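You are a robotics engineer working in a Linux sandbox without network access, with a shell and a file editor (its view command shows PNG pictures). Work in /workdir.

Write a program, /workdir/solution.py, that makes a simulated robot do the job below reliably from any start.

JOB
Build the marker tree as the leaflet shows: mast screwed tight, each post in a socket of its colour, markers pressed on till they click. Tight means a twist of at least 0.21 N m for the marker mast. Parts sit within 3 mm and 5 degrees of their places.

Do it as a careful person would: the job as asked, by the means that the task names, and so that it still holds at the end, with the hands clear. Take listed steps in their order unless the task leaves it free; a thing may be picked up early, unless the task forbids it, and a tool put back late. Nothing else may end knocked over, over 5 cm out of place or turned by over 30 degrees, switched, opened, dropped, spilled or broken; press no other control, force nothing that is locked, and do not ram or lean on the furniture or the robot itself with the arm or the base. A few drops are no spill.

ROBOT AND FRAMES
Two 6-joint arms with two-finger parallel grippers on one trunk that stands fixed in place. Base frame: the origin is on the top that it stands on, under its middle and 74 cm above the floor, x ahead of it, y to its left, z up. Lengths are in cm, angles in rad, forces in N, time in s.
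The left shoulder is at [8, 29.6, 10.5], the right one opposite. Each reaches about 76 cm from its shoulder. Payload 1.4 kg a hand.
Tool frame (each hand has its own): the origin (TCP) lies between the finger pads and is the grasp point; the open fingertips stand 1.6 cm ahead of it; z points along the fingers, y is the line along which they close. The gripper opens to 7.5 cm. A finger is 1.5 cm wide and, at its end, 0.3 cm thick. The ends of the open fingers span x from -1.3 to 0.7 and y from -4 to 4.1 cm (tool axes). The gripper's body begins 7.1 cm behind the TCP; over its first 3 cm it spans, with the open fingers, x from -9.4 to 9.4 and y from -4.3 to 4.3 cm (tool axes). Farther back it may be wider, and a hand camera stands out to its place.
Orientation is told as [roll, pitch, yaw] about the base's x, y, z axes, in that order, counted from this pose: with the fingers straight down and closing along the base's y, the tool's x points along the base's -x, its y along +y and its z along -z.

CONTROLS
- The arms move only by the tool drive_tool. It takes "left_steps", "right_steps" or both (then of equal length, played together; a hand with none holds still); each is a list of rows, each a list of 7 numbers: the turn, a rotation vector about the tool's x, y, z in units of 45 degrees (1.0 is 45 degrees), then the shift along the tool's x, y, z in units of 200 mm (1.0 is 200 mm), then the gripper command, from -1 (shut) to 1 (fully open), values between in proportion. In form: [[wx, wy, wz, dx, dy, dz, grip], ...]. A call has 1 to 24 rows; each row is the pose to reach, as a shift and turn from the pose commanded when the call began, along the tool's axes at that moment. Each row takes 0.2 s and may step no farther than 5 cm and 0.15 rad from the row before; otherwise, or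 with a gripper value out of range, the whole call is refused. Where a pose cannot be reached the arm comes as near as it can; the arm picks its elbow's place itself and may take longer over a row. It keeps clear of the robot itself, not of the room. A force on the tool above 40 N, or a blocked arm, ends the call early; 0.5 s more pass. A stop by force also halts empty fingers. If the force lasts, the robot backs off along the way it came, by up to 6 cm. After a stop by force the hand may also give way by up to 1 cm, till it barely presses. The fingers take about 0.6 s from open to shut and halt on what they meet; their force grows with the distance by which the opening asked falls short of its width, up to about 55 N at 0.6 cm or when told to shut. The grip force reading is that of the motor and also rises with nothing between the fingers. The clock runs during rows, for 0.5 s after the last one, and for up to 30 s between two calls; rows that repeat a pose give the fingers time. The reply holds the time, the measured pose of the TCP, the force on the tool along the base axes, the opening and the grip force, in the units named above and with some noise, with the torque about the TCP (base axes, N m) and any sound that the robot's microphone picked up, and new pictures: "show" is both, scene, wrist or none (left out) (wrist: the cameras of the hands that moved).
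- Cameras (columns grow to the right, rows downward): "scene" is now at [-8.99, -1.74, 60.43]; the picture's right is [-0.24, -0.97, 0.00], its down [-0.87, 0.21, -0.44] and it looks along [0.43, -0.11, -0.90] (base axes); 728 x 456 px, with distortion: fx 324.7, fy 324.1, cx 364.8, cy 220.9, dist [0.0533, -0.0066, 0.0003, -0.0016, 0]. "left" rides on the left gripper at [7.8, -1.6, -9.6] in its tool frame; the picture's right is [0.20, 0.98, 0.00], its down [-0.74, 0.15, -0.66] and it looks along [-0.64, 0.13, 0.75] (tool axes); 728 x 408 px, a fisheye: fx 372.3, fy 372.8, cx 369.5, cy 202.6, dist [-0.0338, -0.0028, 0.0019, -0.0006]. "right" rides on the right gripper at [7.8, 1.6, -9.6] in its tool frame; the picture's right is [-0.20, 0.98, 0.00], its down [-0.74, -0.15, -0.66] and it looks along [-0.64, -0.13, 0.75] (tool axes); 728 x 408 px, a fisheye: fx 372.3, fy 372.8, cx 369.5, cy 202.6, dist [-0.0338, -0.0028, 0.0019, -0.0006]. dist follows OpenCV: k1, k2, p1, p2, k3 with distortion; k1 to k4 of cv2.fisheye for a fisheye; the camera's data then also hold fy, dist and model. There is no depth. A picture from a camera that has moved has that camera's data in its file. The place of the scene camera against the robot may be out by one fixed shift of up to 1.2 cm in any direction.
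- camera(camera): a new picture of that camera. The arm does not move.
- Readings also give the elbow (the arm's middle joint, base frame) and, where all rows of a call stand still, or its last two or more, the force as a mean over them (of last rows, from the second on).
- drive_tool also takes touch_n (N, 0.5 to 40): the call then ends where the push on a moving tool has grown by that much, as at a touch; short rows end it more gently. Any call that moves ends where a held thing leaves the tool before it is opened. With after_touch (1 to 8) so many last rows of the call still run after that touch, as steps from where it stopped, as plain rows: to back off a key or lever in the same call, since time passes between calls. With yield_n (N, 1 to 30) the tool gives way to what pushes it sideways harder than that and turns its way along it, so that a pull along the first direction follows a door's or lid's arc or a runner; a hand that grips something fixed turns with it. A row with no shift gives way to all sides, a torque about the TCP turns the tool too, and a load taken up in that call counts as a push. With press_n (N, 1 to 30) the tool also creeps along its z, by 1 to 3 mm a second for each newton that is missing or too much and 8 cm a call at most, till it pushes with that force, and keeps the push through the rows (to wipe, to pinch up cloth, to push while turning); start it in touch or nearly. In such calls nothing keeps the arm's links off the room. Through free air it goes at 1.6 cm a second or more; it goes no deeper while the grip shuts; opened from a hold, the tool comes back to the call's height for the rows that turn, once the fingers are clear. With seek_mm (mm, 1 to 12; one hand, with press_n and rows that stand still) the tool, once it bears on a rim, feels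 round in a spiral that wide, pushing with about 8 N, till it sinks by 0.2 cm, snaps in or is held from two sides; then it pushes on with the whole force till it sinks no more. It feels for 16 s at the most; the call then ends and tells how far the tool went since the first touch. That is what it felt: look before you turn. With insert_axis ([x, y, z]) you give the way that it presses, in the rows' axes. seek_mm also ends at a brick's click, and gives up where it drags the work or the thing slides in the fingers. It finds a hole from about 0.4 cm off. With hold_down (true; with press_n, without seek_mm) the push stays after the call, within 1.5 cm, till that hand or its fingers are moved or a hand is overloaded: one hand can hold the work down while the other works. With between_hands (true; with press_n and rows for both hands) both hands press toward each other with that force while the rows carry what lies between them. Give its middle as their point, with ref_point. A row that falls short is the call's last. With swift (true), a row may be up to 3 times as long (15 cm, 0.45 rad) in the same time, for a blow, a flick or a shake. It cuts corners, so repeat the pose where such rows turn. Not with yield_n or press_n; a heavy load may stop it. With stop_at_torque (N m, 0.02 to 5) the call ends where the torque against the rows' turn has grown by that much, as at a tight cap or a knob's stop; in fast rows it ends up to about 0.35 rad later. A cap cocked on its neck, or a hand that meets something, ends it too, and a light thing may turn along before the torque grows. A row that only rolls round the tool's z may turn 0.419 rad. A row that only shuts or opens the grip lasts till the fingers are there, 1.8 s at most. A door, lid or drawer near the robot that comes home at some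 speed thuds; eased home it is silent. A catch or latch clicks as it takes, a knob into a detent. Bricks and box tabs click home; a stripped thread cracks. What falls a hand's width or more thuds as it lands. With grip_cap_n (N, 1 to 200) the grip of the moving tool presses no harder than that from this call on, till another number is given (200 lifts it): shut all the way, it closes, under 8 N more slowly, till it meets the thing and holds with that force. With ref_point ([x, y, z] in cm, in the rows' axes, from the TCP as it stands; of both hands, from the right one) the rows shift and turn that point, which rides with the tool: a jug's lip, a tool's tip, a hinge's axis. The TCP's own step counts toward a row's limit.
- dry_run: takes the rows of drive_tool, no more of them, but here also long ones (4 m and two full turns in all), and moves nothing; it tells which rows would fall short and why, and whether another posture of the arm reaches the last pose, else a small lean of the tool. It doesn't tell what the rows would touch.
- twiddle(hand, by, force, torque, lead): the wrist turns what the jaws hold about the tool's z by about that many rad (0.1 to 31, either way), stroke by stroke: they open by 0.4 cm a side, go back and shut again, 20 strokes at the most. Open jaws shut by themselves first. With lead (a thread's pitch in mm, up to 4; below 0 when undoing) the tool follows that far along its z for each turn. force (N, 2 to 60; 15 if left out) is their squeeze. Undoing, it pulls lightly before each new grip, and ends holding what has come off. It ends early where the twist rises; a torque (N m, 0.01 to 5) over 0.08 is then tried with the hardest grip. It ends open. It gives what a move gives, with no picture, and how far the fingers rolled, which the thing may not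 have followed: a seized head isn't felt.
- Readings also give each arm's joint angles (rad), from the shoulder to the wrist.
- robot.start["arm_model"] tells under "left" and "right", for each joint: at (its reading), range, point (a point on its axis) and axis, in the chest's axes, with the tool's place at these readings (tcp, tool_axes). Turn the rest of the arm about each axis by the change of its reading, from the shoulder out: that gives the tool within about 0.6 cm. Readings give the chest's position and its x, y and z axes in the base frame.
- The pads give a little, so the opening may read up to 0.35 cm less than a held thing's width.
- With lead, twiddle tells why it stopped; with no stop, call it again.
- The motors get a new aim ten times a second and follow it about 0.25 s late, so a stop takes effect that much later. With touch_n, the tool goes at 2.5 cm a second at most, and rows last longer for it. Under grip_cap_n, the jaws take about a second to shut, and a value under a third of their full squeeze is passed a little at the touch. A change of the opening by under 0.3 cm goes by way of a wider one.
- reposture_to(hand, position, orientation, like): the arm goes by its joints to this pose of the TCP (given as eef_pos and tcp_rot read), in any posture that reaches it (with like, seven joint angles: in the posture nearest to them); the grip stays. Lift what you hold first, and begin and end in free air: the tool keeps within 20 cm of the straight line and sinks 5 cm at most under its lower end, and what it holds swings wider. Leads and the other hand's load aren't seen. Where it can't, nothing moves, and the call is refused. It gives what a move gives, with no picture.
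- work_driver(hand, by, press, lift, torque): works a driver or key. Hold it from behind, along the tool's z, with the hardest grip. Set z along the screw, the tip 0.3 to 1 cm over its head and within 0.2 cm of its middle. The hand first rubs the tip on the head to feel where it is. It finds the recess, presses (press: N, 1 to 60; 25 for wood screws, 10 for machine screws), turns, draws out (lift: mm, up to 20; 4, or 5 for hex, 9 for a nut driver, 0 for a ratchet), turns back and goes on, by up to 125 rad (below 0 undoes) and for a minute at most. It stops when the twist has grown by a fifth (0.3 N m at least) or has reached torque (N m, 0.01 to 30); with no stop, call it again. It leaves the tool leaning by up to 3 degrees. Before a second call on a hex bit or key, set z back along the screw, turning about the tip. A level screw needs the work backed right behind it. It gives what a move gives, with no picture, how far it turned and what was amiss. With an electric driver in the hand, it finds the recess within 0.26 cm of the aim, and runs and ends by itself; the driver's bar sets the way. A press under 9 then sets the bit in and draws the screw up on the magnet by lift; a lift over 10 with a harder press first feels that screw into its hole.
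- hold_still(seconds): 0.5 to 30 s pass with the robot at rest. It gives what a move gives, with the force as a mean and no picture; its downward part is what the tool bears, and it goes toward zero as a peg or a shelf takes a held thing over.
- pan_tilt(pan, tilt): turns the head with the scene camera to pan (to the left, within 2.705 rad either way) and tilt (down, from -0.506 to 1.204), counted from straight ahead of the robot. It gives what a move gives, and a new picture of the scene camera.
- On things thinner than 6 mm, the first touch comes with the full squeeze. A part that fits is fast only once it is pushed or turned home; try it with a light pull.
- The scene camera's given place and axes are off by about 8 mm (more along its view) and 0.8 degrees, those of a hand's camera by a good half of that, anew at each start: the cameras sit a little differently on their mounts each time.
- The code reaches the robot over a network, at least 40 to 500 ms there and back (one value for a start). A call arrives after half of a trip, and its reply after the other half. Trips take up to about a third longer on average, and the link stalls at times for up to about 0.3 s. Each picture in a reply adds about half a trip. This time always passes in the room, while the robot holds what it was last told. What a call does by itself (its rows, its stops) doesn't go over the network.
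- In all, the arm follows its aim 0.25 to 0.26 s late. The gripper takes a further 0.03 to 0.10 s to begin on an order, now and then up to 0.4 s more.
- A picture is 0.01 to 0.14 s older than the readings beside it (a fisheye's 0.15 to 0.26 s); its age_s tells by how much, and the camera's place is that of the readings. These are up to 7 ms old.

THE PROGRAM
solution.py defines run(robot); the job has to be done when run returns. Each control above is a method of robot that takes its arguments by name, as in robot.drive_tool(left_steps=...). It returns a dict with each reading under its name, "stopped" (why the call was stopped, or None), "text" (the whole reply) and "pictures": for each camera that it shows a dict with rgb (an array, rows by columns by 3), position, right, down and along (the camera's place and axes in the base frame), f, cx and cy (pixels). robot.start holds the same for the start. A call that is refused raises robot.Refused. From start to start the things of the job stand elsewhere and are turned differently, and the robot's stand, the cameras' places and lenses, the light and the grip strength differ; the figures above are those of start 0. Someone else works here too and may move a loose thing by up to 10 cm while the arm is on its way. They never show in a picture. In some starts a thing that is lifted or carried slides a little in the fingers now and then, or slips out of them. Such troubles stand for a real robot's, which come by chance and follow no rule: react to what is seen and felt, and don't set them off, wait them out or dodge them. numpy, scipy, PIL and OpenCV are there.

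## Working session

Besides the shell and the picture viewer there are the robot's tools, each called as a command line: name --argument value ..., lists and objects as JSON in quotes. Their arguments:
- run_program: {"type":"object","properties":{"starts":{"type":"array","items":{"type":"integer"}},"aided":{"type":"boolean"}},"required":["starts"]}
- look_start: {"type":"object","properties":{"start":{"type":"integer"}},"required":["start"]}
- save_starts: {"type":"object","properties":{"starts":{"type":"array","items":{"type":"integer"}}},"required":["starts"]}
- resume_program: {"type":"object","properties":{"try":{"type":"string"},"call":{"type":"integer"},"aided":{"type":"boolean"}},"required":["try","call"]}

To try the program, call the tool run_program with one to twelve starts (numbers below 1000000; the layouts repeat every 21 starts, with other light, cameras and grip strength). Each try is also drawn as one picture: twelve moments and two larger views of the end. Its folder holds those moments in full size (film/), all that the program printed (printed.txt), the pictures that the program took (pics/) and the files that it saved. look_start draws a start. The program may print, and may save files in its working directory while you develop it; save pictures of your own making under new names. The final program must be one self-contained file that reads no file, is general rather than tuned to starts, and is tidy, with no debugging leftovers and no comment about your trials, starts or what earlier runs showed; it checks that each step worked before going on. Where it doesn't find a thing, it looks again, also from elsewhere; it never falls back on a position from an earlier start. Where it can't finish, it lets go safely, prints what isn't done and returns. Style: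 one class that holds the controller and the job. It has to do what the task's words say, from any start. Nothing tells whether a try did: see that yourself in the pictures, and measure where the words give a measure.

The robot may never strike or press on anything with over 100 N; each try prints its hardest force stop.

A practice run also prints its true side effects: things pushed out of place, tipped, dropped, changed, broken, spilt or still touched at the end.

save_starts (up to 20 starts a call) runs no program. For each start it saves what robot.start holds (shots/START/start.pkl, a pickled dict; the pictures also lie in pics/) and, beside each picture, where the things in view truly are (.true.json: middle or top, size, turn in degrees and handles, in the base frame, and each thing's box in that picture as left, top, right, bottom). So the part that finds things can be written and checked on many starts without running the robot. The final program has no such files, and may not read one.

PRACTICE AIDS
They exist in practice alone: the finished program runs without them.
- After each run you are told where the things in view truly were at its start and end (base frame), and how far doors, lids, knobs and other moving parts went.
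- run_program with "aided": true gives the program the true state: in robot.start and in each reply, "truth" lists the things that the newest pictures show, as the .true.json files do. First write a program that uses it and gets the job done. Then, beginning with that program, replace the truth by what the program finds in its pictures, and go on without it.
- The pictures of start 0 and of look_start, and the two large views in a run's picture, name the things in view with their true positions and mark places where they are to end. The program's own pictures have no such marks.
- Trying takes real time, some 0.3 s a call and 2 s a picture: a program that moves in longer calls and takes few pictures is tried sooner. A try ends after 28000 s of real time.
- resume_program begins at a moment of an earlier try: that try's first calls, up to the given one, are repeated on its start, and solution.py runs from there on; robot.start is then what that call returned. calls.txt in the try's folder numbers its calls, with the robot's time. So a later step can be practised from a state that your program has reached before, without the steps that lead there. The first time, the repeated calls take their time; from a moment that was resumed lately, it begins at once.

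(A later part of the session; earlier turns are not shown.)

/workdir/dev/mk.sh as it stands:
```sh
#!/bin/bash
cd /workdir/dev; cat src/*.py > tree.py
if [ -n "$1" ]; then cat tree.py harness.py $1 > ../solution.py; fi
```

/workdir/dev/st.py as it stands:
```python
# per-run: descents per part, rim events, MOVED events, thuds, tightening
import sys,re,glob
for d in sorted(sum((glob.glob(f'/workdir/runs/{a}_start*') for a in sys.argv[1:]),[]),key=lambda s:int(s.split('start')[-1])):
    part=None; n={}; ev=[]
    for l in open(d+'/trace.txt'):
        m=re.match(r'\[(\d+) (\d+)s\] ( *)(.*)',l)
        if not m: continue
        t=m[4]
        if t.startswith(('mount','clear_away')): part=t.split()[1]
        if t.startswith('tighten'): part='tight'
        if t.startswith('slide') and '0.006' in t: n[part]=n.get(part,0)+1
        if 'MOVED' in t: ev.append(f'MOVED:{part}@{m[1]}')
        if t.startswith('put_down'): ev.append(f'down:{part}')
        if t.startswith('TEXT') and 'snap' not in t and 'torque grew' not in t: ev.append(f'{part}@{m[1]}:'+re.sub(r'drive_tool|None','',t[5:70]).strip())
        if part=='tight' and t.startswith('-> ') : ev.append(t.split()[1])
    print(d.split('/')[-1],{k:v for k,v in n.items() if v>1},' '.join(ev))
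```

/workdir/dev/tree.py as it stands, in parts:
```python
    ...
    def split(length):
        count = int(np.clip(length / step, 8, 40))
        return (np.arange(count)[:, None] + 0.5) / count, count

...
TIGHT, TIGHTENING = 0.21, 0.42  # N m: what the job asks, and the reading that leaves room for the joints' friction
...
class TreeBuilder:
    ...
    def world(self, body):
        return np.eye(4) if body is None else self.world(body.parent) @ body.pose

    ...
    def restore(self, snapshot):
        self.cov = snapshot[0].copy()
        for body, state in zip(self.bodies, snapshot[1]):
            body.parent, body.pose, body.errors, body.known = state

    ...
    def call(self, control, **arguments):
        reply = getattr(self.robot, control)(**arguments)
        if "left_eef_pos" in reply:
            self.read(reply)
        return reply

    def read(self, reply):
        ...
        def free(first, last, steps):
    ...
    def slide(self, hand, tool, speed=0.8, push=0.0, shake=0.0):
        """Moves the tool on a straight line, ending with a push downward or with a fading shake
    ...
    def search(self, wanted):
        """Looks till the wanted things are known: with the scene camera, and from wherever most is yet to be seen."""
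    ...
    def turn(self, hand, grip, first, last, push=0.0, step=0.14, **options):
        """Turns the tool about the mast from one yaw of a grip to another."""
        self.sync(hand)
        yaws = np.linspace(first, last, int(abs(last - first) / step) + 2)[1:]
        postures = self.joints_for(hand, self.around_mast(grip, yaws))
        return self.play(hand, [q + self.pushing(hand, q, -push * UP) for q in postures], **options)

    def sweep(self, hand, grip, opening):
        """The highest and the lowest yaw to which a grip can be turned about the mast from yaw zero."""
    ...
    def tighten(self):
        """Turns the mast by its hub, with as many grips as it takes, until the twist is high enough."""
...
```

run_program --starts '[1008,1009,1010,1011,1012,1013,1014,1015,1016,1017,1018]'

```text
start 1008: the program ran to its end; ended at 1292 s after 548 calls; force stops 0; side effects: none; picture: runs/038_start1008/film.png
truly, at the start (base frame, cm): marker spider middle [31.8, -9.6, 1.0], turned -13.0 degrees; clamp collar middle [13.0, 17.6, 0.5], turned 51.0 degrees; red post middle [42.2, -29.5, 3.5], turned -45.0 degrees; blue post middle [56.1, -43.4, 5.6], turned -45.0 degrees; yellow post middle [49.2, -36.5, 4.5], turned -45.0 degrees; red post middle [52.6, -39.9, 3.5], turned -45.0 degrees; blue post middle [45.7, -33.0, 5.6], turned -45.0 degrees; yellow post middle [59.6, -46.8, 4.5], turned -45.0 degrees; marker mast middle [-6.3, 5.3, 5.4], turned 177.0 degrees; small marker middle [40.3, -22.9, 1.0], turned -103.0 degrees; small marker middle [51.9, -14.1, 1.0], turned -179.0 degrees; small marker middle [26.5, -24.8, 1.0], turned -142.0 degrees; small marker middle [29.0, -31.1, 1.0], turned 56.0 degrees; small marker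 middle [62.2, -30.2, 1.0], turned 127.0 degrees; small marker middle [27.0, -36.4, 1.0], turned -41.0 degrees; large marker middle [17.6, 1.7, 1.5], turned -28.0 degrees
truly, at the end (base frame, cm): marker spider middle [32.0, -22.3, 3.3], turned -45.0 degrees; clamp collar middle [31.3, -21.7, 4.0], turned -61.0 degrees; red post middle [37.2, -27.7, 5.6], turned -69.0 degrees; blue post middle [23.5, -23.5, 7.8], turned -35.0 degrees; yellow post middle [33.6, -14.2, 6.6], turned -1.0 degrees; red post middle [26.4, -17.3, 5.7], turned 5.0 degrees; blue post middle [37.0, -20.0, 7.7], turned 44.0 degrees; yellow post middle [30.0, -27.3, 6.7], turned -77.0 degrees; marker mast middle [31.3, -21.7, 9.8], turned -85.0 degrees; small marker middle [26.4, -17.3, 8.7], turned -28.0 degrees; small marker middle [37.0, -20.0, 12.9], turned -173.0 degrees; small marker middle [37.2, -27.6, 8.7], turned 176.0 degrees; small marker middle [33.6, -14.2, 10.7], turned 33.0 degrees; small marker middle [23.5, -23.5, 12.9], turned 176.0 degrees; small marker middle [30.0, -27.3, 10.7], turned -14.0 degrees; large marker middle [31.3, -21.7, 16.0], turned -80.0 degrees
survey 75s 
The marker tree is built.
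end 1292s calls 548 pics 140 hitches 0

start 1009: the program ran to its end; ended at 1269 s after 506 calls; force stops 0; side effects: none; picture: runs/038_start1009/film.png
truly, at the start (base frame, cm): marker spider middle [32.4, 13.1, 1.0], turned 9.0 degrees; clamp collar middle [17.9, 8.2, 0.5], turned -151.0 degrees; red post middle [29.0, -20.7, 3.5], turned -90.0 degrees; blue post middle [29.0, -40.3, 5.6], turned -90.0 degrees; yellow post middle [29.0, -30.5, 4.5], turned -90.0 degrees; red post middle [29.0, -35.4, 3.5], turned -90.0 degrees; blue post middle [29.0, -25.6, 5.6], turned -90.0 degrees; yellow post middle [29.0, -45.2, 4.5], turned -90.0 degrees; marker mast middle [36.5, -10.3, 5.4], turned 9.0 degrees; small marker middle [20.3, -16.5, 1.0], turned 153.0 degrees; small marker middle [36.3, -30.9, 1.0], turned -54.0 degrees; small marker middle [33.6, -26.5, 1.0], turned -51.0 degrees; small marker middle [39.5, -37.3, 1.0], turned 15.0 degrees; small marker middle [24.3, -14.1, 1.0], turned 96.0 degrees; small marker middle [16.9, -32.5, 1.0], turned -55.0 degrees; large marker middle [48.9, 22.8, 1.5], turned 44.0 degrees
truly, at the end (base frame, cm): marker spider middle [26.8, -8.4, 3.3], turned -90.0 degrees; clamp collar middle [26.8, -7.5, 4.0], turned -168.0 degrees; red post middle [26.8, -15.9, 5.6], turned -119.0 degrees; blue post middle [20.0, -3.2, 7.7], turned 0.0 degrees; yellow post middle [33.6, -3.8, 6.6], turned 15.0 degrees; red post middle [26.4, -0.9, 5.6], turned -35.0 degrees; blue post middle [32.1, -10.3, 7.7], turned -35.0 degrees; yellow post middle [21.9, -10.6, 6.6], turned 80.0 degrees; marker mast middle [26.8, -7.5, 9.8], turned -6.0 degrees; small marker middle [26.4, -0.9, 8.7], turned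 162.0 degrees; small marker middle [21.9, -10.6, 10.7], turned 1.0 degrees; small marker middle [33.6, -3.8, 10.7], turned -17.0 degrees; small marker middle [20.0, -3.2, 12.9], turned 87.0 degrees; small marker middle [26.8, -15.9, 8.7], turned 74.0 degrees; small marker middle [32.1, -10.3, 12.9], turned 144.0 degrees; large marker middle [26.8, -7.5, 16.0], turned -18.0 degrees
survey 79s 
The marker tree is built.
end 1269s calls 506 pics 132 hitches 0

start 1010: the program ran to its end; ended at 1205 s after 526 calls; force stops 0; side effects: none; picture: runs/038_start1010/film.png
truly, at the start (base frame, cm): marker spider middle [22.9, -6.6, 1.0], turned -77.0 degrees; clamp collar middle [-5.3, -8.9, 0.5], turned -109.0 degrees; red post middle [42.2, -29.5, 3.5], turned -45.0 degrees; yellow post middle [49.2, -36.5, 4.5], turned -45.0 degrees; red post middle [52.6, -39.9, 3.5], turned -45.0 degrees; blue post middle [45.7, -33.0, 5.6], turned -45.0 degrees; yellow post middle [59.6, -46.8, 4.5], turned -45.0 degrees; marker mast middle [-12.3, -2.9, 5.4], turned -129.0 degrees; small marker middle [28.1, -28.0, 1.0], turned -70.0 degrees; small marker middle [29.4, -35.2, 1.0], turned 130.0 degrees; small marker middle [39.1, -14.7, 1.0], turned 138.0 degrees; small marker middle [49.8, -28.8, 1.0], turned -87.0 degrees; small marker middle [69.2, -30.8, 1.0], turned 34.0 degrees; small marker middle [34.0, -39.1, 1.0], turned -139.0 degrees; large marker middle [15.6, 9.1, 1.5], turned -167.0 degrees; leaflet middle [52.1, 5.5, 13.3], turned -52.0 degrees
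truly, at the end (base frame, cm): marker spider middle [32.0, -22.3, 3.3], turned -45.0 degrees; clamp collar middle [31.3, -21.7, 4.0], turned -175.0 degrees; red post middle [37.3, -27.7, 5.7], turned -69.0 degrees; blue post middle [23.5, -23.5, 7.8], turned -40.0 degrees; yellow post middle [33.6, -14.3, 6.6], turned -1.0 degrees; red post middle [26.4, -17.3, 5.6], turned 5.0 degrees; blue post middle [37.0, -20.0, 7.7], turned 45.0 degrees; yellow post middle [30.0, -27.4, 6.7], turned -68.0 degrees; marker mast middle [31.3, -21.7, 9.8], turned 86.0 degrees; small marker middle [37.3, -27.7, 8.7], turned -72.0 degrees; small marker middle [33.6, -14.3, 10.7], turned 170.0 degrees; small marker middle [26.4, -17.3, 8.7], turned 135.0 degrees; small marker middle [37.0, -20.0, 12.9], turned -103.0 degrees; small marker middle [23.5, -23.5, 12.9], turned 27.0 degrees; small marker middle [30.0, -27.4, 10.7], turned -120.0 degrees; large marker middle [31.3, -21.7, 16.0], turned 129.0 degrees
survey 136s 
The marker tree is built.
end 1205s calls 526 pics 139 hitches 0

start 1011: the program ran to its end; ended at 1375 s after 508 calls; force stops 0; side effects: none; picture: runs/038_start1011/film.png
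truly, at the start (base frame, cm): marker spider middle [43.0, 28.9, 1.0], turned 32.0 degrees; clamp collar middle [52.9, 45.9, 0.5], turned 142.0 degrees; red post middle [20.0, 7.2, 3.5], turned -135.0 degrees; blue post middle [6.1, -6.6, 5.6], turned -135.0 degrees; yellow post middle [13.0, 0.3, 4.5], turned -135.0 degrees; red post middle [9.6, -3.1, 3.5], turned -135.0 degrees; blue post middle [16.5, 3.8, 5.6], turned -135.0 degrees; yellow post middle [2.7, -10.1, 4.5], turned -135.0 degrees; marker mast middle [25.3, 44.8, 5.4], turned -158.0 degrees; small marker middle [13.8, 7.6, 1.6], turned -85.0 degrees; small marker middle [-5.9, 11.5, 1.0], turned 139.0 degrees; small marker middle [17.7, 20.3, 1.0], turned 154.0 degrees; small marker middle [24.1, 9.9, 1.0], turned -40.0 degrees; small marker middle [7.1, -13.6, 1.0], turned -48.0 degrees; large marker middle [47.1, 50.3, 1.5], turned 91.0 degrees; leaflet middle [53.6, 1.8, 13.3], turned -133.0 degrees
truly, at the end (base frame, cm): marker spider middle [27.2, 17.5, 3.3], turned -135.0 degrees; clamp collar middle [27.7, 18.2, 4.0], turned 75.0 degrees; red post middle [21.8, 12.2, 5.7], turned -140.0 degrees; blue post middle [26.0, 26.0, 7.8], turned 4.0 degrees; yellow post middle [35.2, 15.8, 6.7], turned -81.0 degrees; red post middle [32.2, 23.1, 5.7], turned -44.0 degrees; blue post middle [29.5, 12.5, 7.8], turned -150.0 degrees; yellow post middle [22.1, 19.5, 6.7], turned -105.0 degrees; marker mast middle [27.8, 18.2, 9.8], turned 110.0 degrees; small marker middle [35.2, 15.8, 10.7], turned -61.0 degrees; small marker middle [26.0, 26.0, 12.9], turned -129.0 degrees; small marker middle [22.1, 19.5, 10.7], turned 32.0 degrees; small marker middle [32.2, 23.1, 8.7], turned -93.0 degrees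; small marker middle [21.8, 12.2, 8.7], turned -86.0 degrees; small marker middle [29.5, 12.5, 12.9], turned 34.0 degrees; large marker middle [27.8, 18.2, 16.0], turned 57.0 degrees
survey 92s 
[323] grasp: the small marker isn't where it was
The marker tree is built.
end 1375s calls 508 pics 126 hitches 1

start 1012: the program ran to its end; ended at 1391 s after 527 calls; force stops 0; side effects: none; picture: runs/038_start1012/film.png
truly, at the start (base frame, cm): marker spider middle [28.2, 20.8, 1.0], turned 66.0 degrees; clamp collar middle [6.2, 14.2, 0.5], turned -120.0 degrees; red post middle [24.0, -15.7, 3.5], turned -90.0 degrees; blue post middle [24.0, -35.3, 5.6], turned -90.0 degrees; yellow post middle [24.0, -25.5, 4.5], turned -90.0 degrees; red post middle [24.0, -30.4, 3.5], turned -90.0 degrees; blue post middle [24.0, -20.6, 5.6], turned -90.0 degrees; yellow post middle [24.0, -40.2, 4.5], turned -90.0 degrees; marker mast middle [13.9, 40.1, 5.4], turned 65.0 degrees; small marker middle [32.6, -1.7, 1.0], turned 73.0 degrees; small marker middle [12.7, -7.4, 1.0], turned 96.0 degrees; small marker middle [19.5, -21.6, 1.6], turned 40.0 degrees; small marker middle [34.3, -49.3, 1.0], turned 0.0 degrees; small marker middle [32.0, -7.2, 1.0], turned -132.0 degrees; small marker middle [29.1, -11.9, 1.0], turned 33.0 degrees; large marker middle [23.8, 40.5, 1.5], turned -35.0 degrees
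truly, at the end (base frame, cm): marker spider middle [21.8, -3.4, 3.3], turned -90.0 degrees; clamp collar middle [21.8, -2.4, 4.0], turned -134.0 degrees; red post middle [21.7, -10.9, 5.7], turned -115.0 degrees; blue post middle [15.0, 1.8, 7.8], turned 28.0 degrees; yellow post middle [28.7, 1.2, 6.6], turned -25.0 degrees; red post middle [21.5, 4.1, 5.7], turned -85.0 degrees; blue post middle [27.1, -5.3, 7.8], turned -16.0 degrees; yellow post middle [16.8, -5.5, 6.7], turned 79.0 degrees; marker mast middle [21.8, -2.5, 9.8], turned 67.0 degrees; small marker middle [21.5, 4.1, 8.7], turned 70.0 degrees; small marker middle [21.7, -10.9, 8.7], turned 155.0 degrees; small marker middle [27.1, -5.3, 12.9], turned 46.0 degrees; small marker middle [15.0, 1.8, 12.9], turned 104.0 degrees; small marker middle [28.7, 1.2, 10.7], turned -124.0 degrees; small marker middle [16.8, -5.5, 10.7], turned 71.0 degrees; large marker middle [21.8, -2.5, 16.0], turned -150.0 degrees
survey 95s 
The marker tree is built.
end 1391s calls 527 pics 127 hitches 0

start 1013: the program ran to its end; ended at 1338 s after 517 calls; force stops 0; side effects: none; picture: runs/038_start1013/film.png
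truly, at the start (base frame, cm): marker spider middle [18.2, -9.5, 1.0], turned 170.0 degrees; clamp collar middle [22.7, 19.0, 0.5], turned -30.0 degrees; red post middle [29.0, -30.7, 3.5], turned -90.0 degrees; blue post middle [29.0, -50.3, 5.6], turned -90.0 degrees; yellow post middle [29.0, -40.5, 4.5], turned -90.0 degrees; red post middle [29.0, -45.4, 3.5], turned -90.0 degrees; blue post middle [29.0, -35.6, 5.6], turned -90.0 degrees; yellow post middle [29.0, -55.2, 4.5], turned -90.0 degrees; marker mast middle [43.2, 15.7, 5.4], turned 120.0 degrees; small marker middle [5.7, -49.8, 1.0], turned 156.0 degrees; small marker middle [5.3, -45.6, 1.0], turned -79.0 degrees; small marker middle [13.5, -29.1, 1.0], turned 30.0 degrees; small marker middle [14.8, -46.1, 1.0], turned -119.0 degrees; small marker middle [34.9, -65.7, 1.0], turned 175.0 degrees; large marker middle [39.2, -10.8, 1.5], turned -107.0 degrees; leaflet middle [59.6, -16.8, 13.3], turned -101.0 degrees
truly, at the end (base frame, cm): marker spider middle [26.8, -18.4, 3.3], turned -90.0 degrees; clamp collar middle [26.7, -17.5, 4.0], turned -95.0 degrees; red post middle [26.8, -25.9, 5.7], turned -80.0 degrees; blue post middle [20.0, -13.3, 7.7], turned -10.0 degrees; yellow post middle [33.6, -13.9, 6.7], turned -21.0 degrees; red post middle [26.4, -11.0, 5.6], turned -39.0 degrees; blue post middle [32.1, -20.3, 7.8], turned -11.0 degrees; yellow post middle [21.9, -20.6, 6.7], turned 75.0 degrees; marker mast middle [26.8, -17.5, 9.8], turned 11.0 degrees; small marker middle [32.1, -20.3, 12.9], turned -73.0 degrees; small marker middle [21.9, -20.6, 10.7], turned 88.0 degrees; small marker middle [26.8, -25.9, 8.7], turned 110.0 degrees; small marker middle [33.6, -13.9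, 10.7], turned -2.0 degrees; small marker middle [20.0, -13.3, 12.9], turned -86.0 degrees; small marker middle [26.4, -11.0, 8.7], turned -63.0 degrees; large marker middle [26.8, -17.5, 16.0], turned -73.0 degrees
survey 102s 
The marker tree is built.
end 1338s calls 517 pics 132 hitches 0

start 1014: the program ran to its end; ended at 1337 s after 550 calls; force stops 0; side effects: none; picture: runs/038_start1014/film.png
truly, at the start (base frame, cm): marker spider middle [45.1, 41.5, 1.0], turned 9.0 degrees; clamp collar middle [16.0, 29.0, 0.5], turned 163.0 degrees; red post middle [29.0, -0.7, 3.5], turned -90.0 degrees; blue post middle [29.0, -20.3, 5.6], turned -90.0 degrees; yellow post middle [29.0, -10.5, 4.5], turned -90.0 degrees; red post middle [29.0, -15.4, 3.5], turned -90.0 degrees; blue post middle [29.0, -5.6, 5.6], turned -90.0 degrees; yellow post middle [29.0, -25.2, 4.5], turned -90.0 degrees; marker mast middle [11.5, 42.4, 5.4], turned 101.0 degrees; small marker middle [38.9, -19.2, 1.0], turned -150.0 degrees; small marker middle [44.2, 4.1, 1.0], turned 85.0 degrees; small marker middle [30.1, -36.8, 1.0], turned 149.0 degrees; small marker middle [18.4, 13.4, 1.0], turned -32.0 degrees; small marker middle [24.4, -4.3, 1.6], turned -77.0 degrees; small marker middle [17.4, -17.4, 1.0], turned 105.0 degrees; large marker middle [30.4, 27.8, 1.5], turned 143.0 degrees
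truly, at the end (base frame, cm): marker spider middle [26.9, 11.6, 3.3], turned -90.0 degrees; clamp collar middle [26.8, 12.5, 4.0], turned 136.0 degrees; red post middle [26.8, 4.1, 5.7], turned -114.0 degrees; blue post middle [20.0, 16.8, 7.7], turned -31.0 degrees; yellow post middle [33.7, 16.1, 6.7], turned -45.0 degrees; red post middle [26.4, 19.1, 5.6], turned -35.0 degrees; blue post middle [32.1, 9.7, 7.8], turned -62.0 degrees; yellow post middle [21.8, 9.4, 6.6], turned 20.0 degrees; marker mast middle [26.8, 12.5, 9.8], turned -79.0 degrees; small marker middle [32.1, 9.7, 12.9], turned -111.0 degrees; small marker middle [33.7, 16.1, 10.7], turned 113.0 degrees; small marker middle [20.0, 16.8, 12.9], turned -102.0 degrees; small marker middle [26.8, 4.1, 8.7], turned 89.0 degrees; small marker middle [26.4, 19.1, 8.7], turned -21.0 degrees; small marker middle [21.8, 9.4, 10.7], turned 146.0 degrees; large marker middle [26.8, 12.5, 16.0], turned 151.0 degrees
survey 136s 
[523] grasp: the large marker isn't where it was
The marker tree is built.
end 1337s calls 550 pics 134 hitches 1

start 1015: the program ran to its end; ended at 1313 s after 527 calls; force stops 0; side effects: none; picture: runs/038_start1015/film.png
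truly, at the start (base frame, cm): marker spider middle [27.6, 14.6, 1.0], turned 20.0 degrees; clamp collar middle [46.8, 34.6, 0.5], turned 137.0 degrees; red post middle [29.0, -20.7, 3.5], turned -90.0 degrees; blue post middle [29.0, -40.3, 5.6], turned -90.0 degrees; yellow post middle [29.0, -30.5, 4.5], turned -90.0 degrees; red post middle [29.0, -35.4, 3.5], turned -90.0 degrees; blue post middle [29.0, -25.6, 5.6], turned -90.0 degrees; yellow post middle [29.0, -45.2, 4.5], turned -90.0 degrees; marker mast middle [9.7, 3.8, 5.4], turned -112.0 degrees; small marker middle [20.7, -12.0, 1.0], turned 134.0 degrees; small marker middle [11.5, -44.9, 1.0], turned 146.0 degrees; small marker middle [39.1, -8.9, 1.0], turned 146.0 degrees; small marker middle [33.1, -52.4, 1.0], turned -140.0 degrees; small marker middle [15.9, -15.4, 1.0], turned 27.0 degrees; small marker middle [21.5, -27.9, 1.6], turned 120.0 degrees; large marker middle [26.7, 33.8, 1.5], turned -61.0 degrees
truly, at the end (base frame, cm): marker spider middle [26.9, -8.4, 3.3], turned -90.0 degrees; clamp collar middle [26.8, -7.4, 4.0], turned 70.0 degrees; red post middle [26.8, -15.9, 5.6], turned -120.0 degrees; blue post middle [20.0, -3.2, 7.8], turned 0.0 degrees; yellow post middle [33.7, -3.8, 6.6], turned 20.0 degrees; red post middle [26.4, -0.9, 5.7], turned -35.0 degrees; blue post middle [32.1, -10.3, 7.7], turned -35.0 degrees; yellow post middle [21.9, -10.6, 6.7], turned 79.0 degrees; marker mast middle [26.8, -7.5, 9.8], turned 64.0 degrees; small marker middle [26.8, -15.9, 8.7], turned 166.0 degrees; small marker middle [32.1, -10.3, 12.9], turned -74.0 degrees; small marker middle [26.4, -0.9, 8.7], turned 142.0 degrees; small marker middle [20.0, -3.2, 12.9], turned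 -42.0 degrees; small marker middle [33.7, -3.8, 10.7], turned 47.0 degrees; small marker middle [21.9, -10.6, 10.7], turned 110.0 degrees; large marker middle [26.8, -7.5, 16.0], turned -150.0 degrees
survey 142s 
The marker tree is built.
end 1313s calls 527 pics 138 hitches 0

start 1016: the program ran to its end; ended at 1310 s after 540 calls; force stops 0; side effects: none; picture: runs/038_start1016/film.png
truly, at the start (base frame, cm): marker spider middle [29.0, 29.3, 1.0], turned -6.0 degrees; clamp collar middle [10.1, 13.2, 0.5], turned -105.0 degrees; red post middle [29.0, -0.7, 3.5], turned -90.0 degrees; blue post middle [29.0, -20.3, 5.6], turned -90.0 degrees; yellow post middle [29.0, -10.5, 4.5], turned -90.0 degrees; red post middle [29.0, -15.4, 3.5], turned -90.0 degrees; blue post middle [29.0, -5.6, 5.6], turned -90.0 degrees; yellow post middle [29.0, -25.2, 4.5], turned -90.0 degrees; marker mast middle [13.9, 52.4, 5.4], turned 53.0 degrees; small marker middle [25.1, 17.7, 0.9], turned 171.0 degrees; small marker middle [38.2, -9.2, 1.0], turned -166.0 degrees; small marker middle [15.6, -5.5, 1.0], turned -33.0 degrees; small marker middle [40.9, -28.3, 1.0], turned -86.0 degrees; small marker middle [42.4, -21.9, 1.0], turned 125.0 degrees; small marker middle [14.8, 17.4, 1.0], turned -131.0 degrees; large marker middle [20.9, 57.9, 1.5], turned -22.0 degrees
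truly, at the end (base frame, cm): marker spider middle [26.8, 11.6, 3.3], turned -90.0 degrees; clamp collar middle [26.8, 12.6, 4.0], turned -96.0 degrees; red post middle [26.8, 4.1, 5.7], turned -114.0 degrees; blue post middle [20.0, 16.7, 7.7], turned -35.0 degrees; yellow post middle [33.7, 16.2, 6.6], turned -54.0 degrees; red post middle [26.4, 19.0, 5.6], turned -30.0 degrees; blue post middle [32.1, 9.7, 7.7], turned -70.0 degrees; yellow post middle [21.9, 9.4, 6.6], turned 20.0 degrees; marker mast middle [26.8, 12.5, 9.8], turned -161.0 degrees; small marker middle [26.8, 4.1, 8.7], turned -20.0 degrees; small marker middle [21.9, 9.4, 10.7], turned -133.0 degrees; small marker middle [33.7, 16.2, 10.7], turned 17.0 degrees; small marker middle [20.0, 16.7, 12.9], turned -7.0 degrees; small marker middle [32.1, 9.7, 12.9], turned 165.0 degrees; small marker middle [26.4, 19.0, 8.7], turned -26.0 degrees; large marker middle [26.8, 12.5, 16.0], turned -117.0 degrees
survey 88s 
The marker tree is built.
end 1310s calls 540 pics 132 hitches 0

start 1017: the program ran to its end; ended at 1158 s after 503 calls; force stops 0; side effects: none; picture: runs/038_start1017/film.png
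truly, at the start (base frame, cm): marker spider middle [27.2, 2.8, 1.0], turned -1.0 degrees; clamp collar middle [16.3, 27.1, 0.5], turned 122.0 degrees; red post middle [29.0, -30.7, 3.5], turned -90.0 degrees; blue post middle [29.0, -50.3, 5.6], turned -90.0 degrees; yellow post middle [29.0, -40.5, 4.5], turned -90.0 degrees; red post middle [29.0, -45.4, 3.5], turned -90.0 degrees; blue post middle [29.0, -35.6, 5.6], turned -90.0 degrees; yellow post middle [29.0, -55.2, 4.5], turned -90.0 degrees; marker mast middle [5.2, 6.8, 5.4], turned 171.0 degrees; small marker middle [34.8, -22.0, 1.0], turned -68.0 degrees; small marker middle [39.6, -38.3, 1.0], turned 64.0 degrees; small marker middle [16.5, -54.3, 0.9], turned 88.0 degrees; small marker middle [39.6, -47.8, 1.0], turned 105.0 degrees; small marker middle [8.3, -12.5, 1.0], turned -2.0 degrees; small marker middle [36.3, -30.3, 1.0], turned -113.0 degrees; large marker middle [28.8, 19.7, 1.5], turned -50.0 degrees
truly, at the end (base frame, cm): marker spider middle [26.8, -18.4, 3.3], turned -90.0 degrees; clamp collar middle [26.8, -17.5, 4.0], turned -105.0 degrees; red post middle [26.8, -25.9, 5.6], turned -75.0 degrees; blue post middle [20.0, -13.2, 7.7], turned -29.0 degrees; yellow post middle [33.7, -13.8, 6.6], turned -20.0 degrees; red post middle [26.4, -10.9, 5.6], turned -40.0 degrees; blue post middle [32.1, -20.3, 7.7], turned -5.0 degrees; yellow post middle [21.9, -20.6, 6.6], turned -75.0 degrees; marker mast middle [26.8, -17.5, 9.8], turned -160.0 degrees; small marker middle [26.8, -25.9, 8.7], turned -99.0 degrees; small marker middle [21.9, -20.6, 10.7], turned 103.0 degrees; small marker middle [20.0, -13.2, 12.9], turned -29.0 degrees; small marker middle [32.1, -20.3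, 12.9], turned 151.0 degrees; small marker middle [33.7, -13.8, 10.7], turned -25.0 degrees; small marker middle [26.4, -10.9, 8.7], turned -81.0 degrees; large marker middle [26.8, -17.5, 16.0], turned -94.0 degrees
survey 76s 
The marker tree is built.
end 1158s calls 503 pics 131 hitches 0

start 1018: the program ran to its end; ended at 1267 s after 528 calls; force stops 0; side effects: none; picture: runs/038_start1018/film.png
truly, at the start (base frame, cm): marker spider middle [25.3, 29.8, 1.0], turned 173.0 degrees; clamp collar middle [26.8, 53.7, 0.5], turned -19.0 degrees; red post middle [29.0, -0.7, 3.5], turned -90.0 degrees; blue post middle [29.0, -20.3, 5.6], turned -90.0 degrees; yellow post middle [29.0, -10.5, 4.5], turned -90.0 degrees; red post middle [29.0, -15.4, 3.5], turned -90.0 degrees; blue post middle [29.0, -5.6, 5.6], turned -90.0 degrees; yellow post middle [29.0, -25.2, 4.5], turned -90.0 degrees; marker mast middle [22.7, 46.4, 6.0], turned -75.0 degrees; small marker middle [40.3, 20.2, 1.0], turned 40.0 degrees; small marker middle [20.8, -27.7, 1.0], turned 20.0 degrees; small marker middle [9.5, 18.2, 1.0], turned -94.0 degrees; small marker middle [5.2, -12.9, 1.0], turned 15.0 degrees; small marker middle [16.8, 10.0, 1.0], turned 163.0 degrees; small marker middle [38.1, 0.0, 1.0], turned 39.0 degrees; large marker middle [15.0, 43.9, 1.5], turned -144.0 degrees
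truly, at the end (base frame, cm): marker spider middle [26.8, 11.6, 3.3], turned -90.0 degrees; clamp collar middle [26.8, 12.5, 4.0], turned -81.0 degrees; red post middle [26.8, 4.1, 5.6], turned -115.0 degrees; blue post middle [20.0, 16.7, 7.8], turned -30.0 degrees; yellow post middle [33.7, 16.2, 6.6], turned -41.0 degrees; red post middle [26.4, 19.1, 5.7], turned -30.0 degrees; blue post middle [32.1, 9.7, 7.7], turned -70.0 degrees; yellow post middle [21.9, 9.4, 6.7], turned 22.0 degrees; marker mast middle [26.8, 12.5, 9.8], turned 177.0 degrees; small marker middle [26.4, 19.1, 8.7], turned 46.0 degrees; small marker middle [20.0, 16.7, 12.9], turned 27.0 degrees; small marker middle [21.9, 9.4, 10.7], turned -150.0 degrees; small marker middle [32.1, 9.7, 12.9], turned 90.0 degrees; small marker middle [26.8, 4.1, 8.7], turned 83.0 degrees; small marker middle [33.7, 16.2, 10.7], turned 15.0 degrees; large marker middle [26.8, 12.5, 16.0], turned 167.0 degrees
survey 72s 
[404] grasp: the right arm stopped short: out of reach
[410] grasp: the right arm stopped short: out of reach
[418] grasp: the right arm stopped short: out of reach
The marker tree is built.
end 1267s calls 528 pics 132 hitches 3
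```

```bash
cd /workdir/dev; python st.py 038 2>&1 | cut -c1-220; awk -F'[][ ]' '$2>=396 && $2<=426' ../runs/038_start1018/trace.txt | cut -c1-260
```

```text
038_start1008 {'spid': 2, 'mast': 2, 'bp25': 2} down:sm31 down:mast (1.05,-3.50) 0.43 MOVED:bp25@358
038_start1009 {'spid': 2} down:sm31 (0.15,-1.65) 0.83
038_start1010 {'spid': 2} down:sm29 down:mast (0.20,-4.30) 0.43 MOVED:yp26@315
038_start1011 {'spid': 2} (0.95,-3.60) 0.43 MOVED:bp25@305
038_start1012 {'spid': 2} (0.15,-1.55) 0.45
038_start1013 {'spid': 2} down:sm30 down:mast (1.00,-3.60) 0.46 MOVED:yp26@297 MOVED:yp26@303
038_start1014 {'spid': 2} (1.00,-3.55) 0.48
038_start1015 {'spid': 2} down:sm29 MOVED:spid@79 (0.15,-1.60) 0.49
038_start1016 {'spid': 2} down:sm32 MOVED:spid@62 (0.25,-4.20) 0.45 MOVED:bp25@332 MOVED:bp25@334 down:sm32
038_start1017 {'spid': 2} (0.20,-4.35) 0.52 MOVED:sm32@430 down:sm32 down:sm32
038_start1018 {'spid': 2} (1.00,-3.50) 0.49 sm28@404:["right hand out of reach, approached as far as t sm28@410:["right hand out of reach, approached as far as t sm28@418:["right hand out of reach, approached as far as t
[396 966s]     slide  miss [-0.05  0.03 -0.27] F [ 0.4  0.  -0.6] w 3.43 
[396 966s]   confirm sm30
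[397 966s]     pic 102 left fing:93 rack:89 spid:98 mast:97 rp21:99 bp22:97 yp23:99 sm30:99 sm31:99
[397 966s] CHECKPOINT sm30 call 397
[397 966s] mount sm28
[397 966s]   plan sm28 relay   3.6 right z [-0.21  0.66 -0.72] x [ 0.21 -0.69 -0.69] cpu 0.1
[397 966s]   plan sm28 direct   3.8 right z [-0.21  0.66 -0.72] x [ 0.21 -0.69 -0.69] cpu 0.1
[397 966s]   pick sm28 .
[397 966s]     grasp righ sm28 . [ 0.86 -0.49  1.81]
[397 966s]       travel left [-1.2  -0.14  1.64  1.39  1.57 -0.  ]
[399 974s]       travel righ [ 1.4   0.26  1.95  0.18  1.26 -0.34]
[402 985s]       pic 103 right fing:94 base:36 foot:89 spid:90 mast:99 rp24:77 bp25:79 yp26:65 sm27:0 sm28:99
[403 987s]       slide  miss [-0.08 -0.26  0.01] F [ 0.4 -1.9  0.8] w 3.38 
[404 989s]       TEXT drive_tool None ["right hand out of reach, approached as far as the arm can: row 4 (row 4: the arm would meet the robot's body; short by 0.4 cm and 0.017 rad)"]
[404 989s]       RAISE the right arm stopped short: out of reach
[404 989s] recover
[406 992s]   slide  miss [-0.1   0.23 -0.25] F [-0.1  1.4 -0.4] w 3.38 
[406 992s] mount sm28
[406 992s]   plan sm28 relay   6.4 right z [-0.21  0.66 -0.72] x [ 0.21 -0.69 -0.69] cpu 0.1
[406 992s]   plan sm28 direct   6.9 right z [-0.21  0.66 -0.72] x [ 0.21 -0.69 -0.69] cpu 0.1
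[406 992s]   pick sm28 .
[406 992s]     grasp righ sm28 . [ 0.86 -0.49  1.81]
[406 992s]       travel righ [ 1.4   0.26  1.95  0.18  1.26 -0.34]
[408 993s]       pic 104 right fing:93 base:41 foot:89 spid:93 rp24:74 bp25:74 yp26:74 sm27:0 sm28:95
[409 996s]       slide  miss [ 0.2  -0.32  0.01] F [-0.3 -1.5 -0.3] w 3.38 
[410 997s]       TEXT drive_tool None ["right hand out of reach, approached as far as the arm can: row 4 (row 4: the arm would meet the robot's body; short by 0.3 cm and 0.017 rad)"]
[410 997s]       RAISE the right arm stopped short: out of reach
[410 997s] recover
[412 1000s]   slide  miss [-0.12  0.24 -0.12] F [0.4 1.4 0. ] w 3.38 
[412 1000s] mount sm28
[412 1000s]   plan sm28 relay   6.3 right z [-0.32  0.51 -0.8 ] x [ 0.43 -0.68 -0.6 ] cpu 0.1
[412 1000s]   plan sm28 direct   6.8 right z [-0.32  0.51 -0.8 ] x [ 0.43 -0.68 -0.6 ] cpu 0.1
[412 1000s]   pick sm28 .
[412 1000s]     grasp righ sm28 . [ 0.82 -0.22  1.87]
[412 1000s]       travel righ [ 1.37  0.41  1.65  0.54  1.16 -0.64]
[414 1002s]       pic 105 right fing:85 base:42 foot:91 spid:96 rp24:84 bp25:75 yp26:99 lm20:99 sm27:0 sm28:99
[415 1005s]       slide  miss [ 0.18 -0.25  0.16] F [ 0.4 -1.6  0.2] w 3.38 
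[416 1008s]       slide {'shake': 0.008} miss [-0.04  0.02  0.02] F [-0.2 -0.5  0.3] w 3.38 
[417 1008s]       pic 106 right fing:94 foot:88 spid:84 bp25:93 lm20:60 sm28:49
[418 1010s]       TEXT drive_tool None ["right hand out of reach, approached as far as the arm can: row 2 (row 2: the arm would meet the robot's body; short by 0.4 cm and 0.0 rad)"]
[418 1010s]       RAISE the right arm stopped short: out of reach
[418 1010s] recover
[420 1013s]   slide  miss [-0.22  0.19 -0.29] F [0.5 1.  0.6] w 3.38 
[420 1013s] mount sm28
[420 1013s]   plan sm28 relay   9.1 right z [-0.37  0.59 -0.72] x [ 0.38 -0.61 -0.69] cpu 0.1
[420 1013s]   plan sm28 direct   9.7 right z [-0.37  0.59 -0.72] x [ 0.38 -0.61 -0.69] cpu 0.1
[420 1013s]   plan sm28 relay thorough  2.6 left z [ 0.14  0.26 -0.96] x [-0.41  0.89  0.19] cpu 1.5
[420 1013s]   plan sm28 direct thorough  3.2 left z [ 0.19  0.32 -0.93] x [-0.35  0.91  0.24] cpu 1.9
[420 1013s]   pick sm28 .
[420 1013s]     grasp left sm28 . [-0.08 -0.38  2.33]
[420 1013s]       travel righ [-1.2  -0.14  1.64  1.39  1.57 -0.  ]
[422 1028s]       travel left [ 1.55 -0.05  2.19  1.27  1.74  0.36]
[425 1036s]       pic 107 left fing:93 foot:82 spid:97 mast:78 coll:99 bp22:94 yp23:92 rp24:84 bp25:88 sm27:61 sm28:99 sm30:85
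[426 1039s]       slide  miss [-0.21 -0.16  0.13] F [-1.6 -0.4  0.4] w 3.43 
```

View /workdir/runs/038_start1018/film.png

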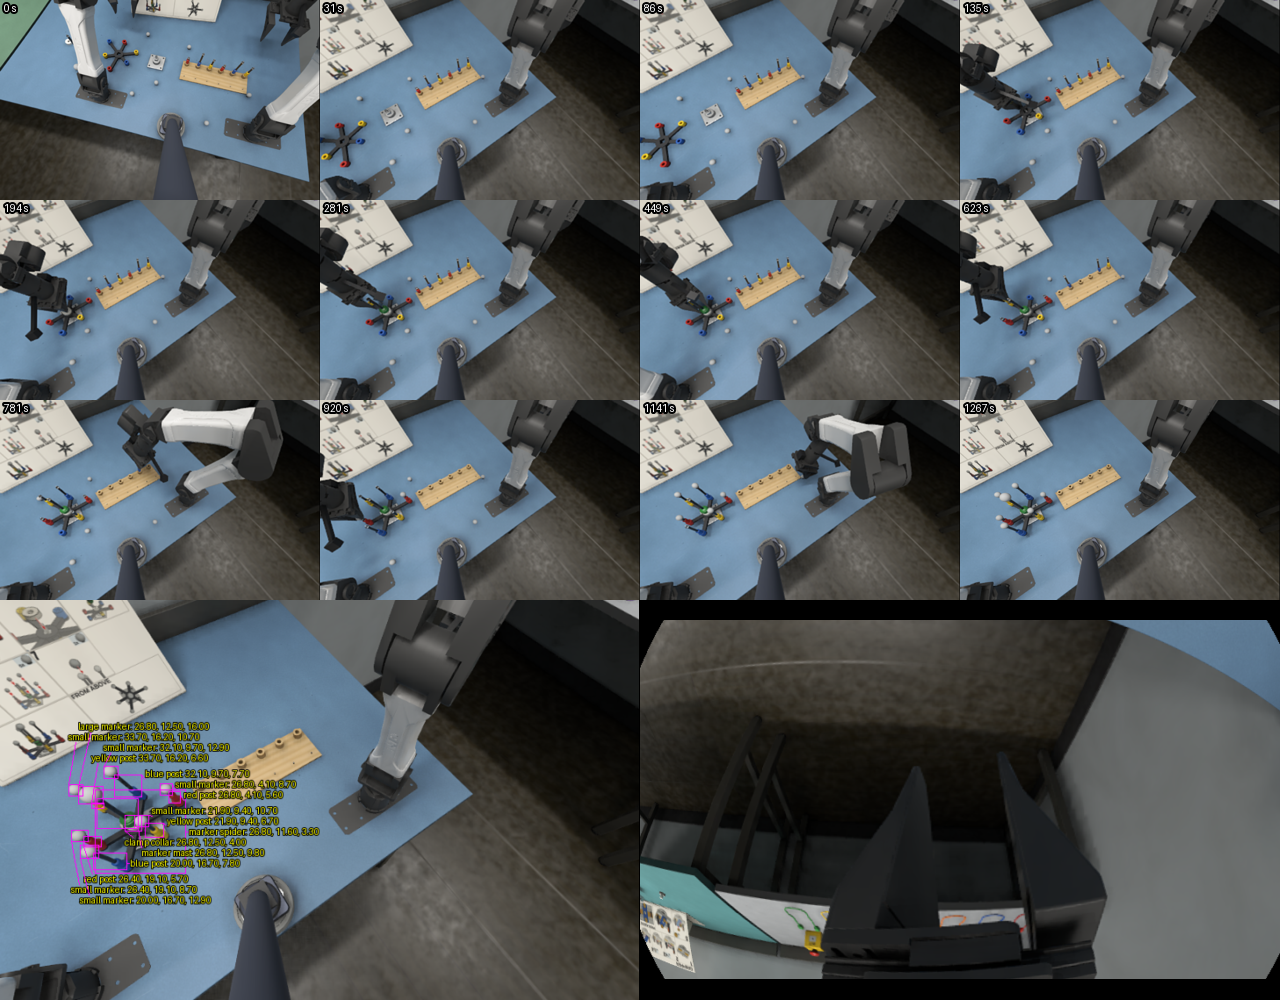

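```bash
cd /workdir/runs; python - <<'EOF'
import glob,re
for r in sorted(glob.glob('038_*')+glob.glob('036_*')):
    L=open(r+'/trace.txt').read().split('\n'); mode=None; free=[]; W=[]
    for l in L:
        if ' screw ' in l: mode='s'
        if ' wrench ' in l: mode='w'; W.append([])
        m=re.search(r'turn (\S+) (\S+) (True|False) F .*T \[(.*?)\] w (\S+)',l)
        if m:
            t=float(m[4].split()[2])
            if mode=='s' and float(m[2])<float(m[1]) and float(m[5])<1: free.append(f"{t:.2f}{'' if m[3]=='True' else '!'}")
            if mode=='w': W[-1].append(f'{t:.2f}')
    print(r[4:],'screw:',' '.join(free[-6:]),'| wrench:',' / '.join(' '.join(w) for w in W))
EOF
```

```text
start102 screw: 0.12 0.07 0.02 0.04 0.12 -0.10! | wrench: 0.09 0.14 0.16 0.22 0.26 0.24 0.31 0.32 0.52 0.42 0.46
start103 screw: 0.09 0.07 0.08 0.11 0.13 -0.03! | wrench: 0.15 0.19 0.21 0.21 0.27 0.34 0.31 0.38 0.59 0.47
start86 screw: 0.07 0.06 0.14 0.00 0.12 -0.05! | wrench: 0.28 0.41 0.17 0.24 0.28 0.31 0.30 0.25 0.26 0.47 0.84
start89 screw: 0.08 0.05 0.12 0.11 0.16 -0.05! | wrench: 0.15 0.18 0.22 0.31 0.30 0.35 0.37 0.68 0.55
start91 screw: 0.07 0.08 0.01 0.08 0.08 -0.07! | wrench: 0.25 0.20 0.14 0.21 0.17 0.21 0.34 0.32 0.43 0.45
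start93 screw: 0.14 0.20 0.23 0.19 0.26 0.19 | wrench: 0.13 0.25 0.30 0.33 0.55 0.55
start95 screw: 0.13 0.07 0.09 0.10 -0.03 -0.04! | wrench: 0.32 0.30 0.22 0.28 0.47 0.37 0.41 0.55 0.59
start96 screw: 0.18 0.22 0.15 0.13 0.05 0.15 | wrench: 0.28 0.37 0.34 0.35 0.76 0.48
start97 screw: 0.09 0.09 0.09 0.03 0.09 -0.09! | wrench: 0.14 0.17 0.34 0.20 0.30 0.34 0.37 0.32 0.34 0.54 0.50
start98 screw: 0.02 0.04 -0.06 0.23 0.06 0.01! | wrench: 0.14 0.21 0.26 0.29 0.31 0.34 0.34 0.18 0.26 0.36 0.79 0.47
start99 screw: 0.09 0.12 0.13 0.13 0.25 -0.05! | wrench: 0.14 0.20 0.23 0.22 0.23 0.34 0.42 0.79 0.42 0.51
start1008 screw: 0.10 0.09 0.07 0.09 0.03 -0.03! | wrench: 0.16 0.21 0.26 0.28 0.40 0.44 0.43
start1009 screw: 0.05 0.11 0.09 0.07 0.07 -0.08! | wrench: 0.11 0.15 0.20 0.22 0.16 0.26 0.26 0.25 0.39 0.41 0.37 0.83 0.89
start1010 screw: 0.05 0.05 0.11 0.02 -0.01 -0.06! | wrench: 0.18 0.08 0.12 0.13 0.30 0.44 0.21 0.34 0.32 0.37 0.43 0.41 0.48
start1011 screw: 0.14 0.00 0.09 0.06 0.13 -0.06! | wrench: 0.27 0.19 0.24 0.31 0.37 0.36 0.41 0.43 0.39 0.53
start1012 screw: 0.12 0.05 0.09 0.06 0.11 -0.06! | wrench: 0.13 0.13 0.14 0.21 0.30 0.27 0.57 0.40 0.38 0.45 0.30 0.53
start1013 screw: 0.04 0.06 0.07 0.05 0.09 -0.06! | wrench: 0.19 0.20 0.17 0.26 0.36 0.36 0.47 0.46
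start1014 screw: 0.12 0.06 0.08 0.11 0.25 -0.08! | wrench: 0.36 0.22 0.27 0.27 0.37 0.36 0.50 0.27 0.35 0.40 0.48 0.55
start1015 screw: 0.11 0.15 0.02 0.08 0.12 -0.10! | wrench: 0.18 0.15 0.25 0.34 0.30 0.38 0.41 0.36 0.42 0.49 0.52
start1016 screw: 0.03 0.07 0.08 0.10 0.11 -0.06! | wrench: 0.16 0.28 0.18 0.24 0.55 0.32 0.39 0.43 0.34 0.27 0.37 0.38 0.45 0.49
start1017 screw: 0.09 0.14 0.14 0.13 0.18 -0.06! | wrench: 0.12 0.13 0.47 0.27 0.31 0.31 0.42 0.67 0.40 0.52
start1018 screw: 0.07 0.12 0.12 0.18 0.12 -0.05! | wrench: 0.18 0.32 0.23 0.32 0.38 0.40 0.49 0.57
```

```bash
cd /workdir/dev; grep -l -i crack ../runs/*/trace.txt; for r in 036_start93 038_start1008; do grep -n -E "CHECKPOINT (mast|tight)" ../runs/$r/trace.txt; done
cat > x16.py <<'EOF'
def run(robot):
    import sys
    run={93:'036_start93',1008:'038_start1008'}[93 if abs(robot.start['time_s']-T93)<3 else 1008]
    d=restore(robot,f'/workdir/runs/{run}/ck_mast.pkl'); d.drop=None; d.cap=1e9
    def angle(hand):
        d.call('camera',camera='scene'); T=[t for t in d.last if 'mast' in t['name']]
        if not T: d.call('camera',camera=hand.name); T=[t for t in d.last if 'mast' in t['name']]
        return {k:v for k,v in T[0].items() if 'turn' in k or k=='centre'} if T else None
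    def wrench(hand,grip,opening):
        torques=[0,0]; print('start',angle(hand))
        for yaw in np.arange(0,max(d.sweep(hand,grip,opening)[1],-1.8),-0.06):
            d.turn(hand,grip,yaw,yaw-0.06,step=0.02); torques.append(hand.torque[2]); m=np.median(torques[-3:])
            print(f'{yaw-0.06:.2f} T {torques[-1]:.2f} med {m:.2f}',angle(hand),'<- would stop'*int(m>TIGHTENING),[w for w in('crack','click') if w in d.sounds[-3000:]])
            if m>0.7: break
        d.slide(hand,d.world(hand)); return m
    d.wrench=wrench
    try: d.tighten()
    except Exception: _tb.print_exc()
EOF
grep -E "CHECKPOINT mast" ../runs/036_start93/trace.txt | sed -E 's/\[[0-9]+ ([0-9]+)s.*/T93=\1/' >> x16.py; tail -1 x16.py; ./mk.sh x16.py
```

```text
230:[229 681s] CHECKPOINT mast call 229
254:[248 721s] CHECKPOINT tight call 248
268:[209 529s] CHECKPOINT mast call 209
291:[227 562s] CHECKPOINT tight call 227
T93=681
```

resume_program --try "036_start93" --call 229 --aided true

```text
start 93: the program ran to its end; ended at 689 s after 3 calls; force stops 0; side effects: none; picture: runs/039_start93/film.png
truly, at the start (base frame, cm): marker spider middle [27.2, 2.8, 1.0], turned -1.0 degrees; clamp collar middle [16.3, 27.1, 0.5], turned 122.0 degrees; red post middle [29.0, -30.7, 3.5], turned -90.0 degrees; blue post middle [29.0, -50.3, 5.6], turned -90.0 degrees; yellow post middle [29.0, -40.5, 4.5], turned -90.0 degrees; red post middle [29.0, -45.4, 3.5], turned -90.0 degrees; blue post middle [29.0, -35.6, 5.6], turned -90.0 degrees; yellow post middle [29.0, -55.2, 4.5], turned -90.0 degrees; marker mast middle [5.2, 6.8, 5.4], turned 171.0 degrees; small marker middle [34.8, -22.0, 1.0], turned -68.0 degrees; small marker middle [39.6, -38.3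, 1.0], turned 64.0 degrees; small marker middle [16.5, -54.3, 0.9], turned 88.0 degrees; small marker middle [39.6, -47.8, 1.0], turned 105.0 degrees; small marker middle [8.3, -12.5, 1.0], turned -2.0 degrees; small marker middle [36.3, -30.3, 1.0], turned -113.0 degrees; large marker middle [28.8, 19.7, 1.5], turned -50.0 degrees
truly, at the end (base frame, cm): marker spider middle [26.8, -18.4, 3.4], turned -90.0 degrees; clamp collar middle [26.8, -17.5, 4.0], turned -99.0 degrees; red post middle [29.0, -30.7, 3.5], turned -90.0 degrees; blue post middle [29.0, -50.3, 5.6], turned -90.0 degrees; yellow post middle [29.0, -40.5, 4.5], turned -90.0 degrees; red post middle [29.0, -45.4, 3.5], turned -90.0 degrees; blue post middle [29.0, -35.6, 5.6], turned -90.0 degrees; marker mast middle [26.8, -17.5, 9.8], turned -138.0 degrees; small marker middle [34.8, -22.0, 1.0], turned -68.0 degrees; small marker middle [8.3, -12.5, 1.0], turned -2.0 degrees; small marker middle [36.3, -30.3, 1.0], turned -113.0 degrees; large marker middle [28.8, 19.7, 1.5], turned -50.0 degrees; wheel roller middle [17.5, 70.6, 1.8], turned -90.0 degrees; wheel roller middle [9.1, 70.6, 1.8], turned -90.0 degrees; leaflet middle [53.9, -29.9, 13.3], turned -89.0 degrees; wheel roller middle [17.5, 75.8, 1.8], turned -90.0 degrees
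Traceback (most recent call last):
  File "solution.py", line 2326, in run
    try: d.tighten()
         ~~~~~~~~~^^
  File "solution.py", line 2293, in g
    r=f(s,*a,**k)
  File "solution.py", line 2053, in tighten
    self.grasp(hand, mast, how, grips[way, yaw])
    ~~~~~~~~~~^^^^^^^^^^^^^^^^^^^^^^^^^^^^^^^^^^
  File "solution.py", line 2293, in g
    r=f(s,*a,**k)
  File "solution.py", line 1706, in grasp
    self.approach(hand, part, how.opening, grip)
    ~~~~~~~~~~~~~^^^^^^^^^^^^^^^^^^^^^^^^^^^^^^^
  File "solution.py", line 1694, in approach
    view = self.look(hand)
  File "solution.py", line 1396, in look
    return self.see(self.picture(hand.name))
                    ~~~~~~~~~~~~^^^^^^^^^^^
  File "solution.py", line 767, in picture
    return self.view_of(name, self.call("camera", camera=name)["pictures"][name])
           ~~~~~~~~~~~~^^^^^^^^^^^^^^^^^^^^^^^^^^^^^^^^^^^^^^^^^^^^^^^^^^^^^^^^^^
  File "solution.py", line 2199, in view_of
    _pk.dump((d,name,p),open(f'v/{s.npic}.pkl','wb')); return v
    ~~~~~~~~^^^^^^^^^^^^^^^^^^^^^^^^^^^^^^^^^^^^^^^^^
AttributeError: Can't get local object 'run.<locals>.wrench'
```

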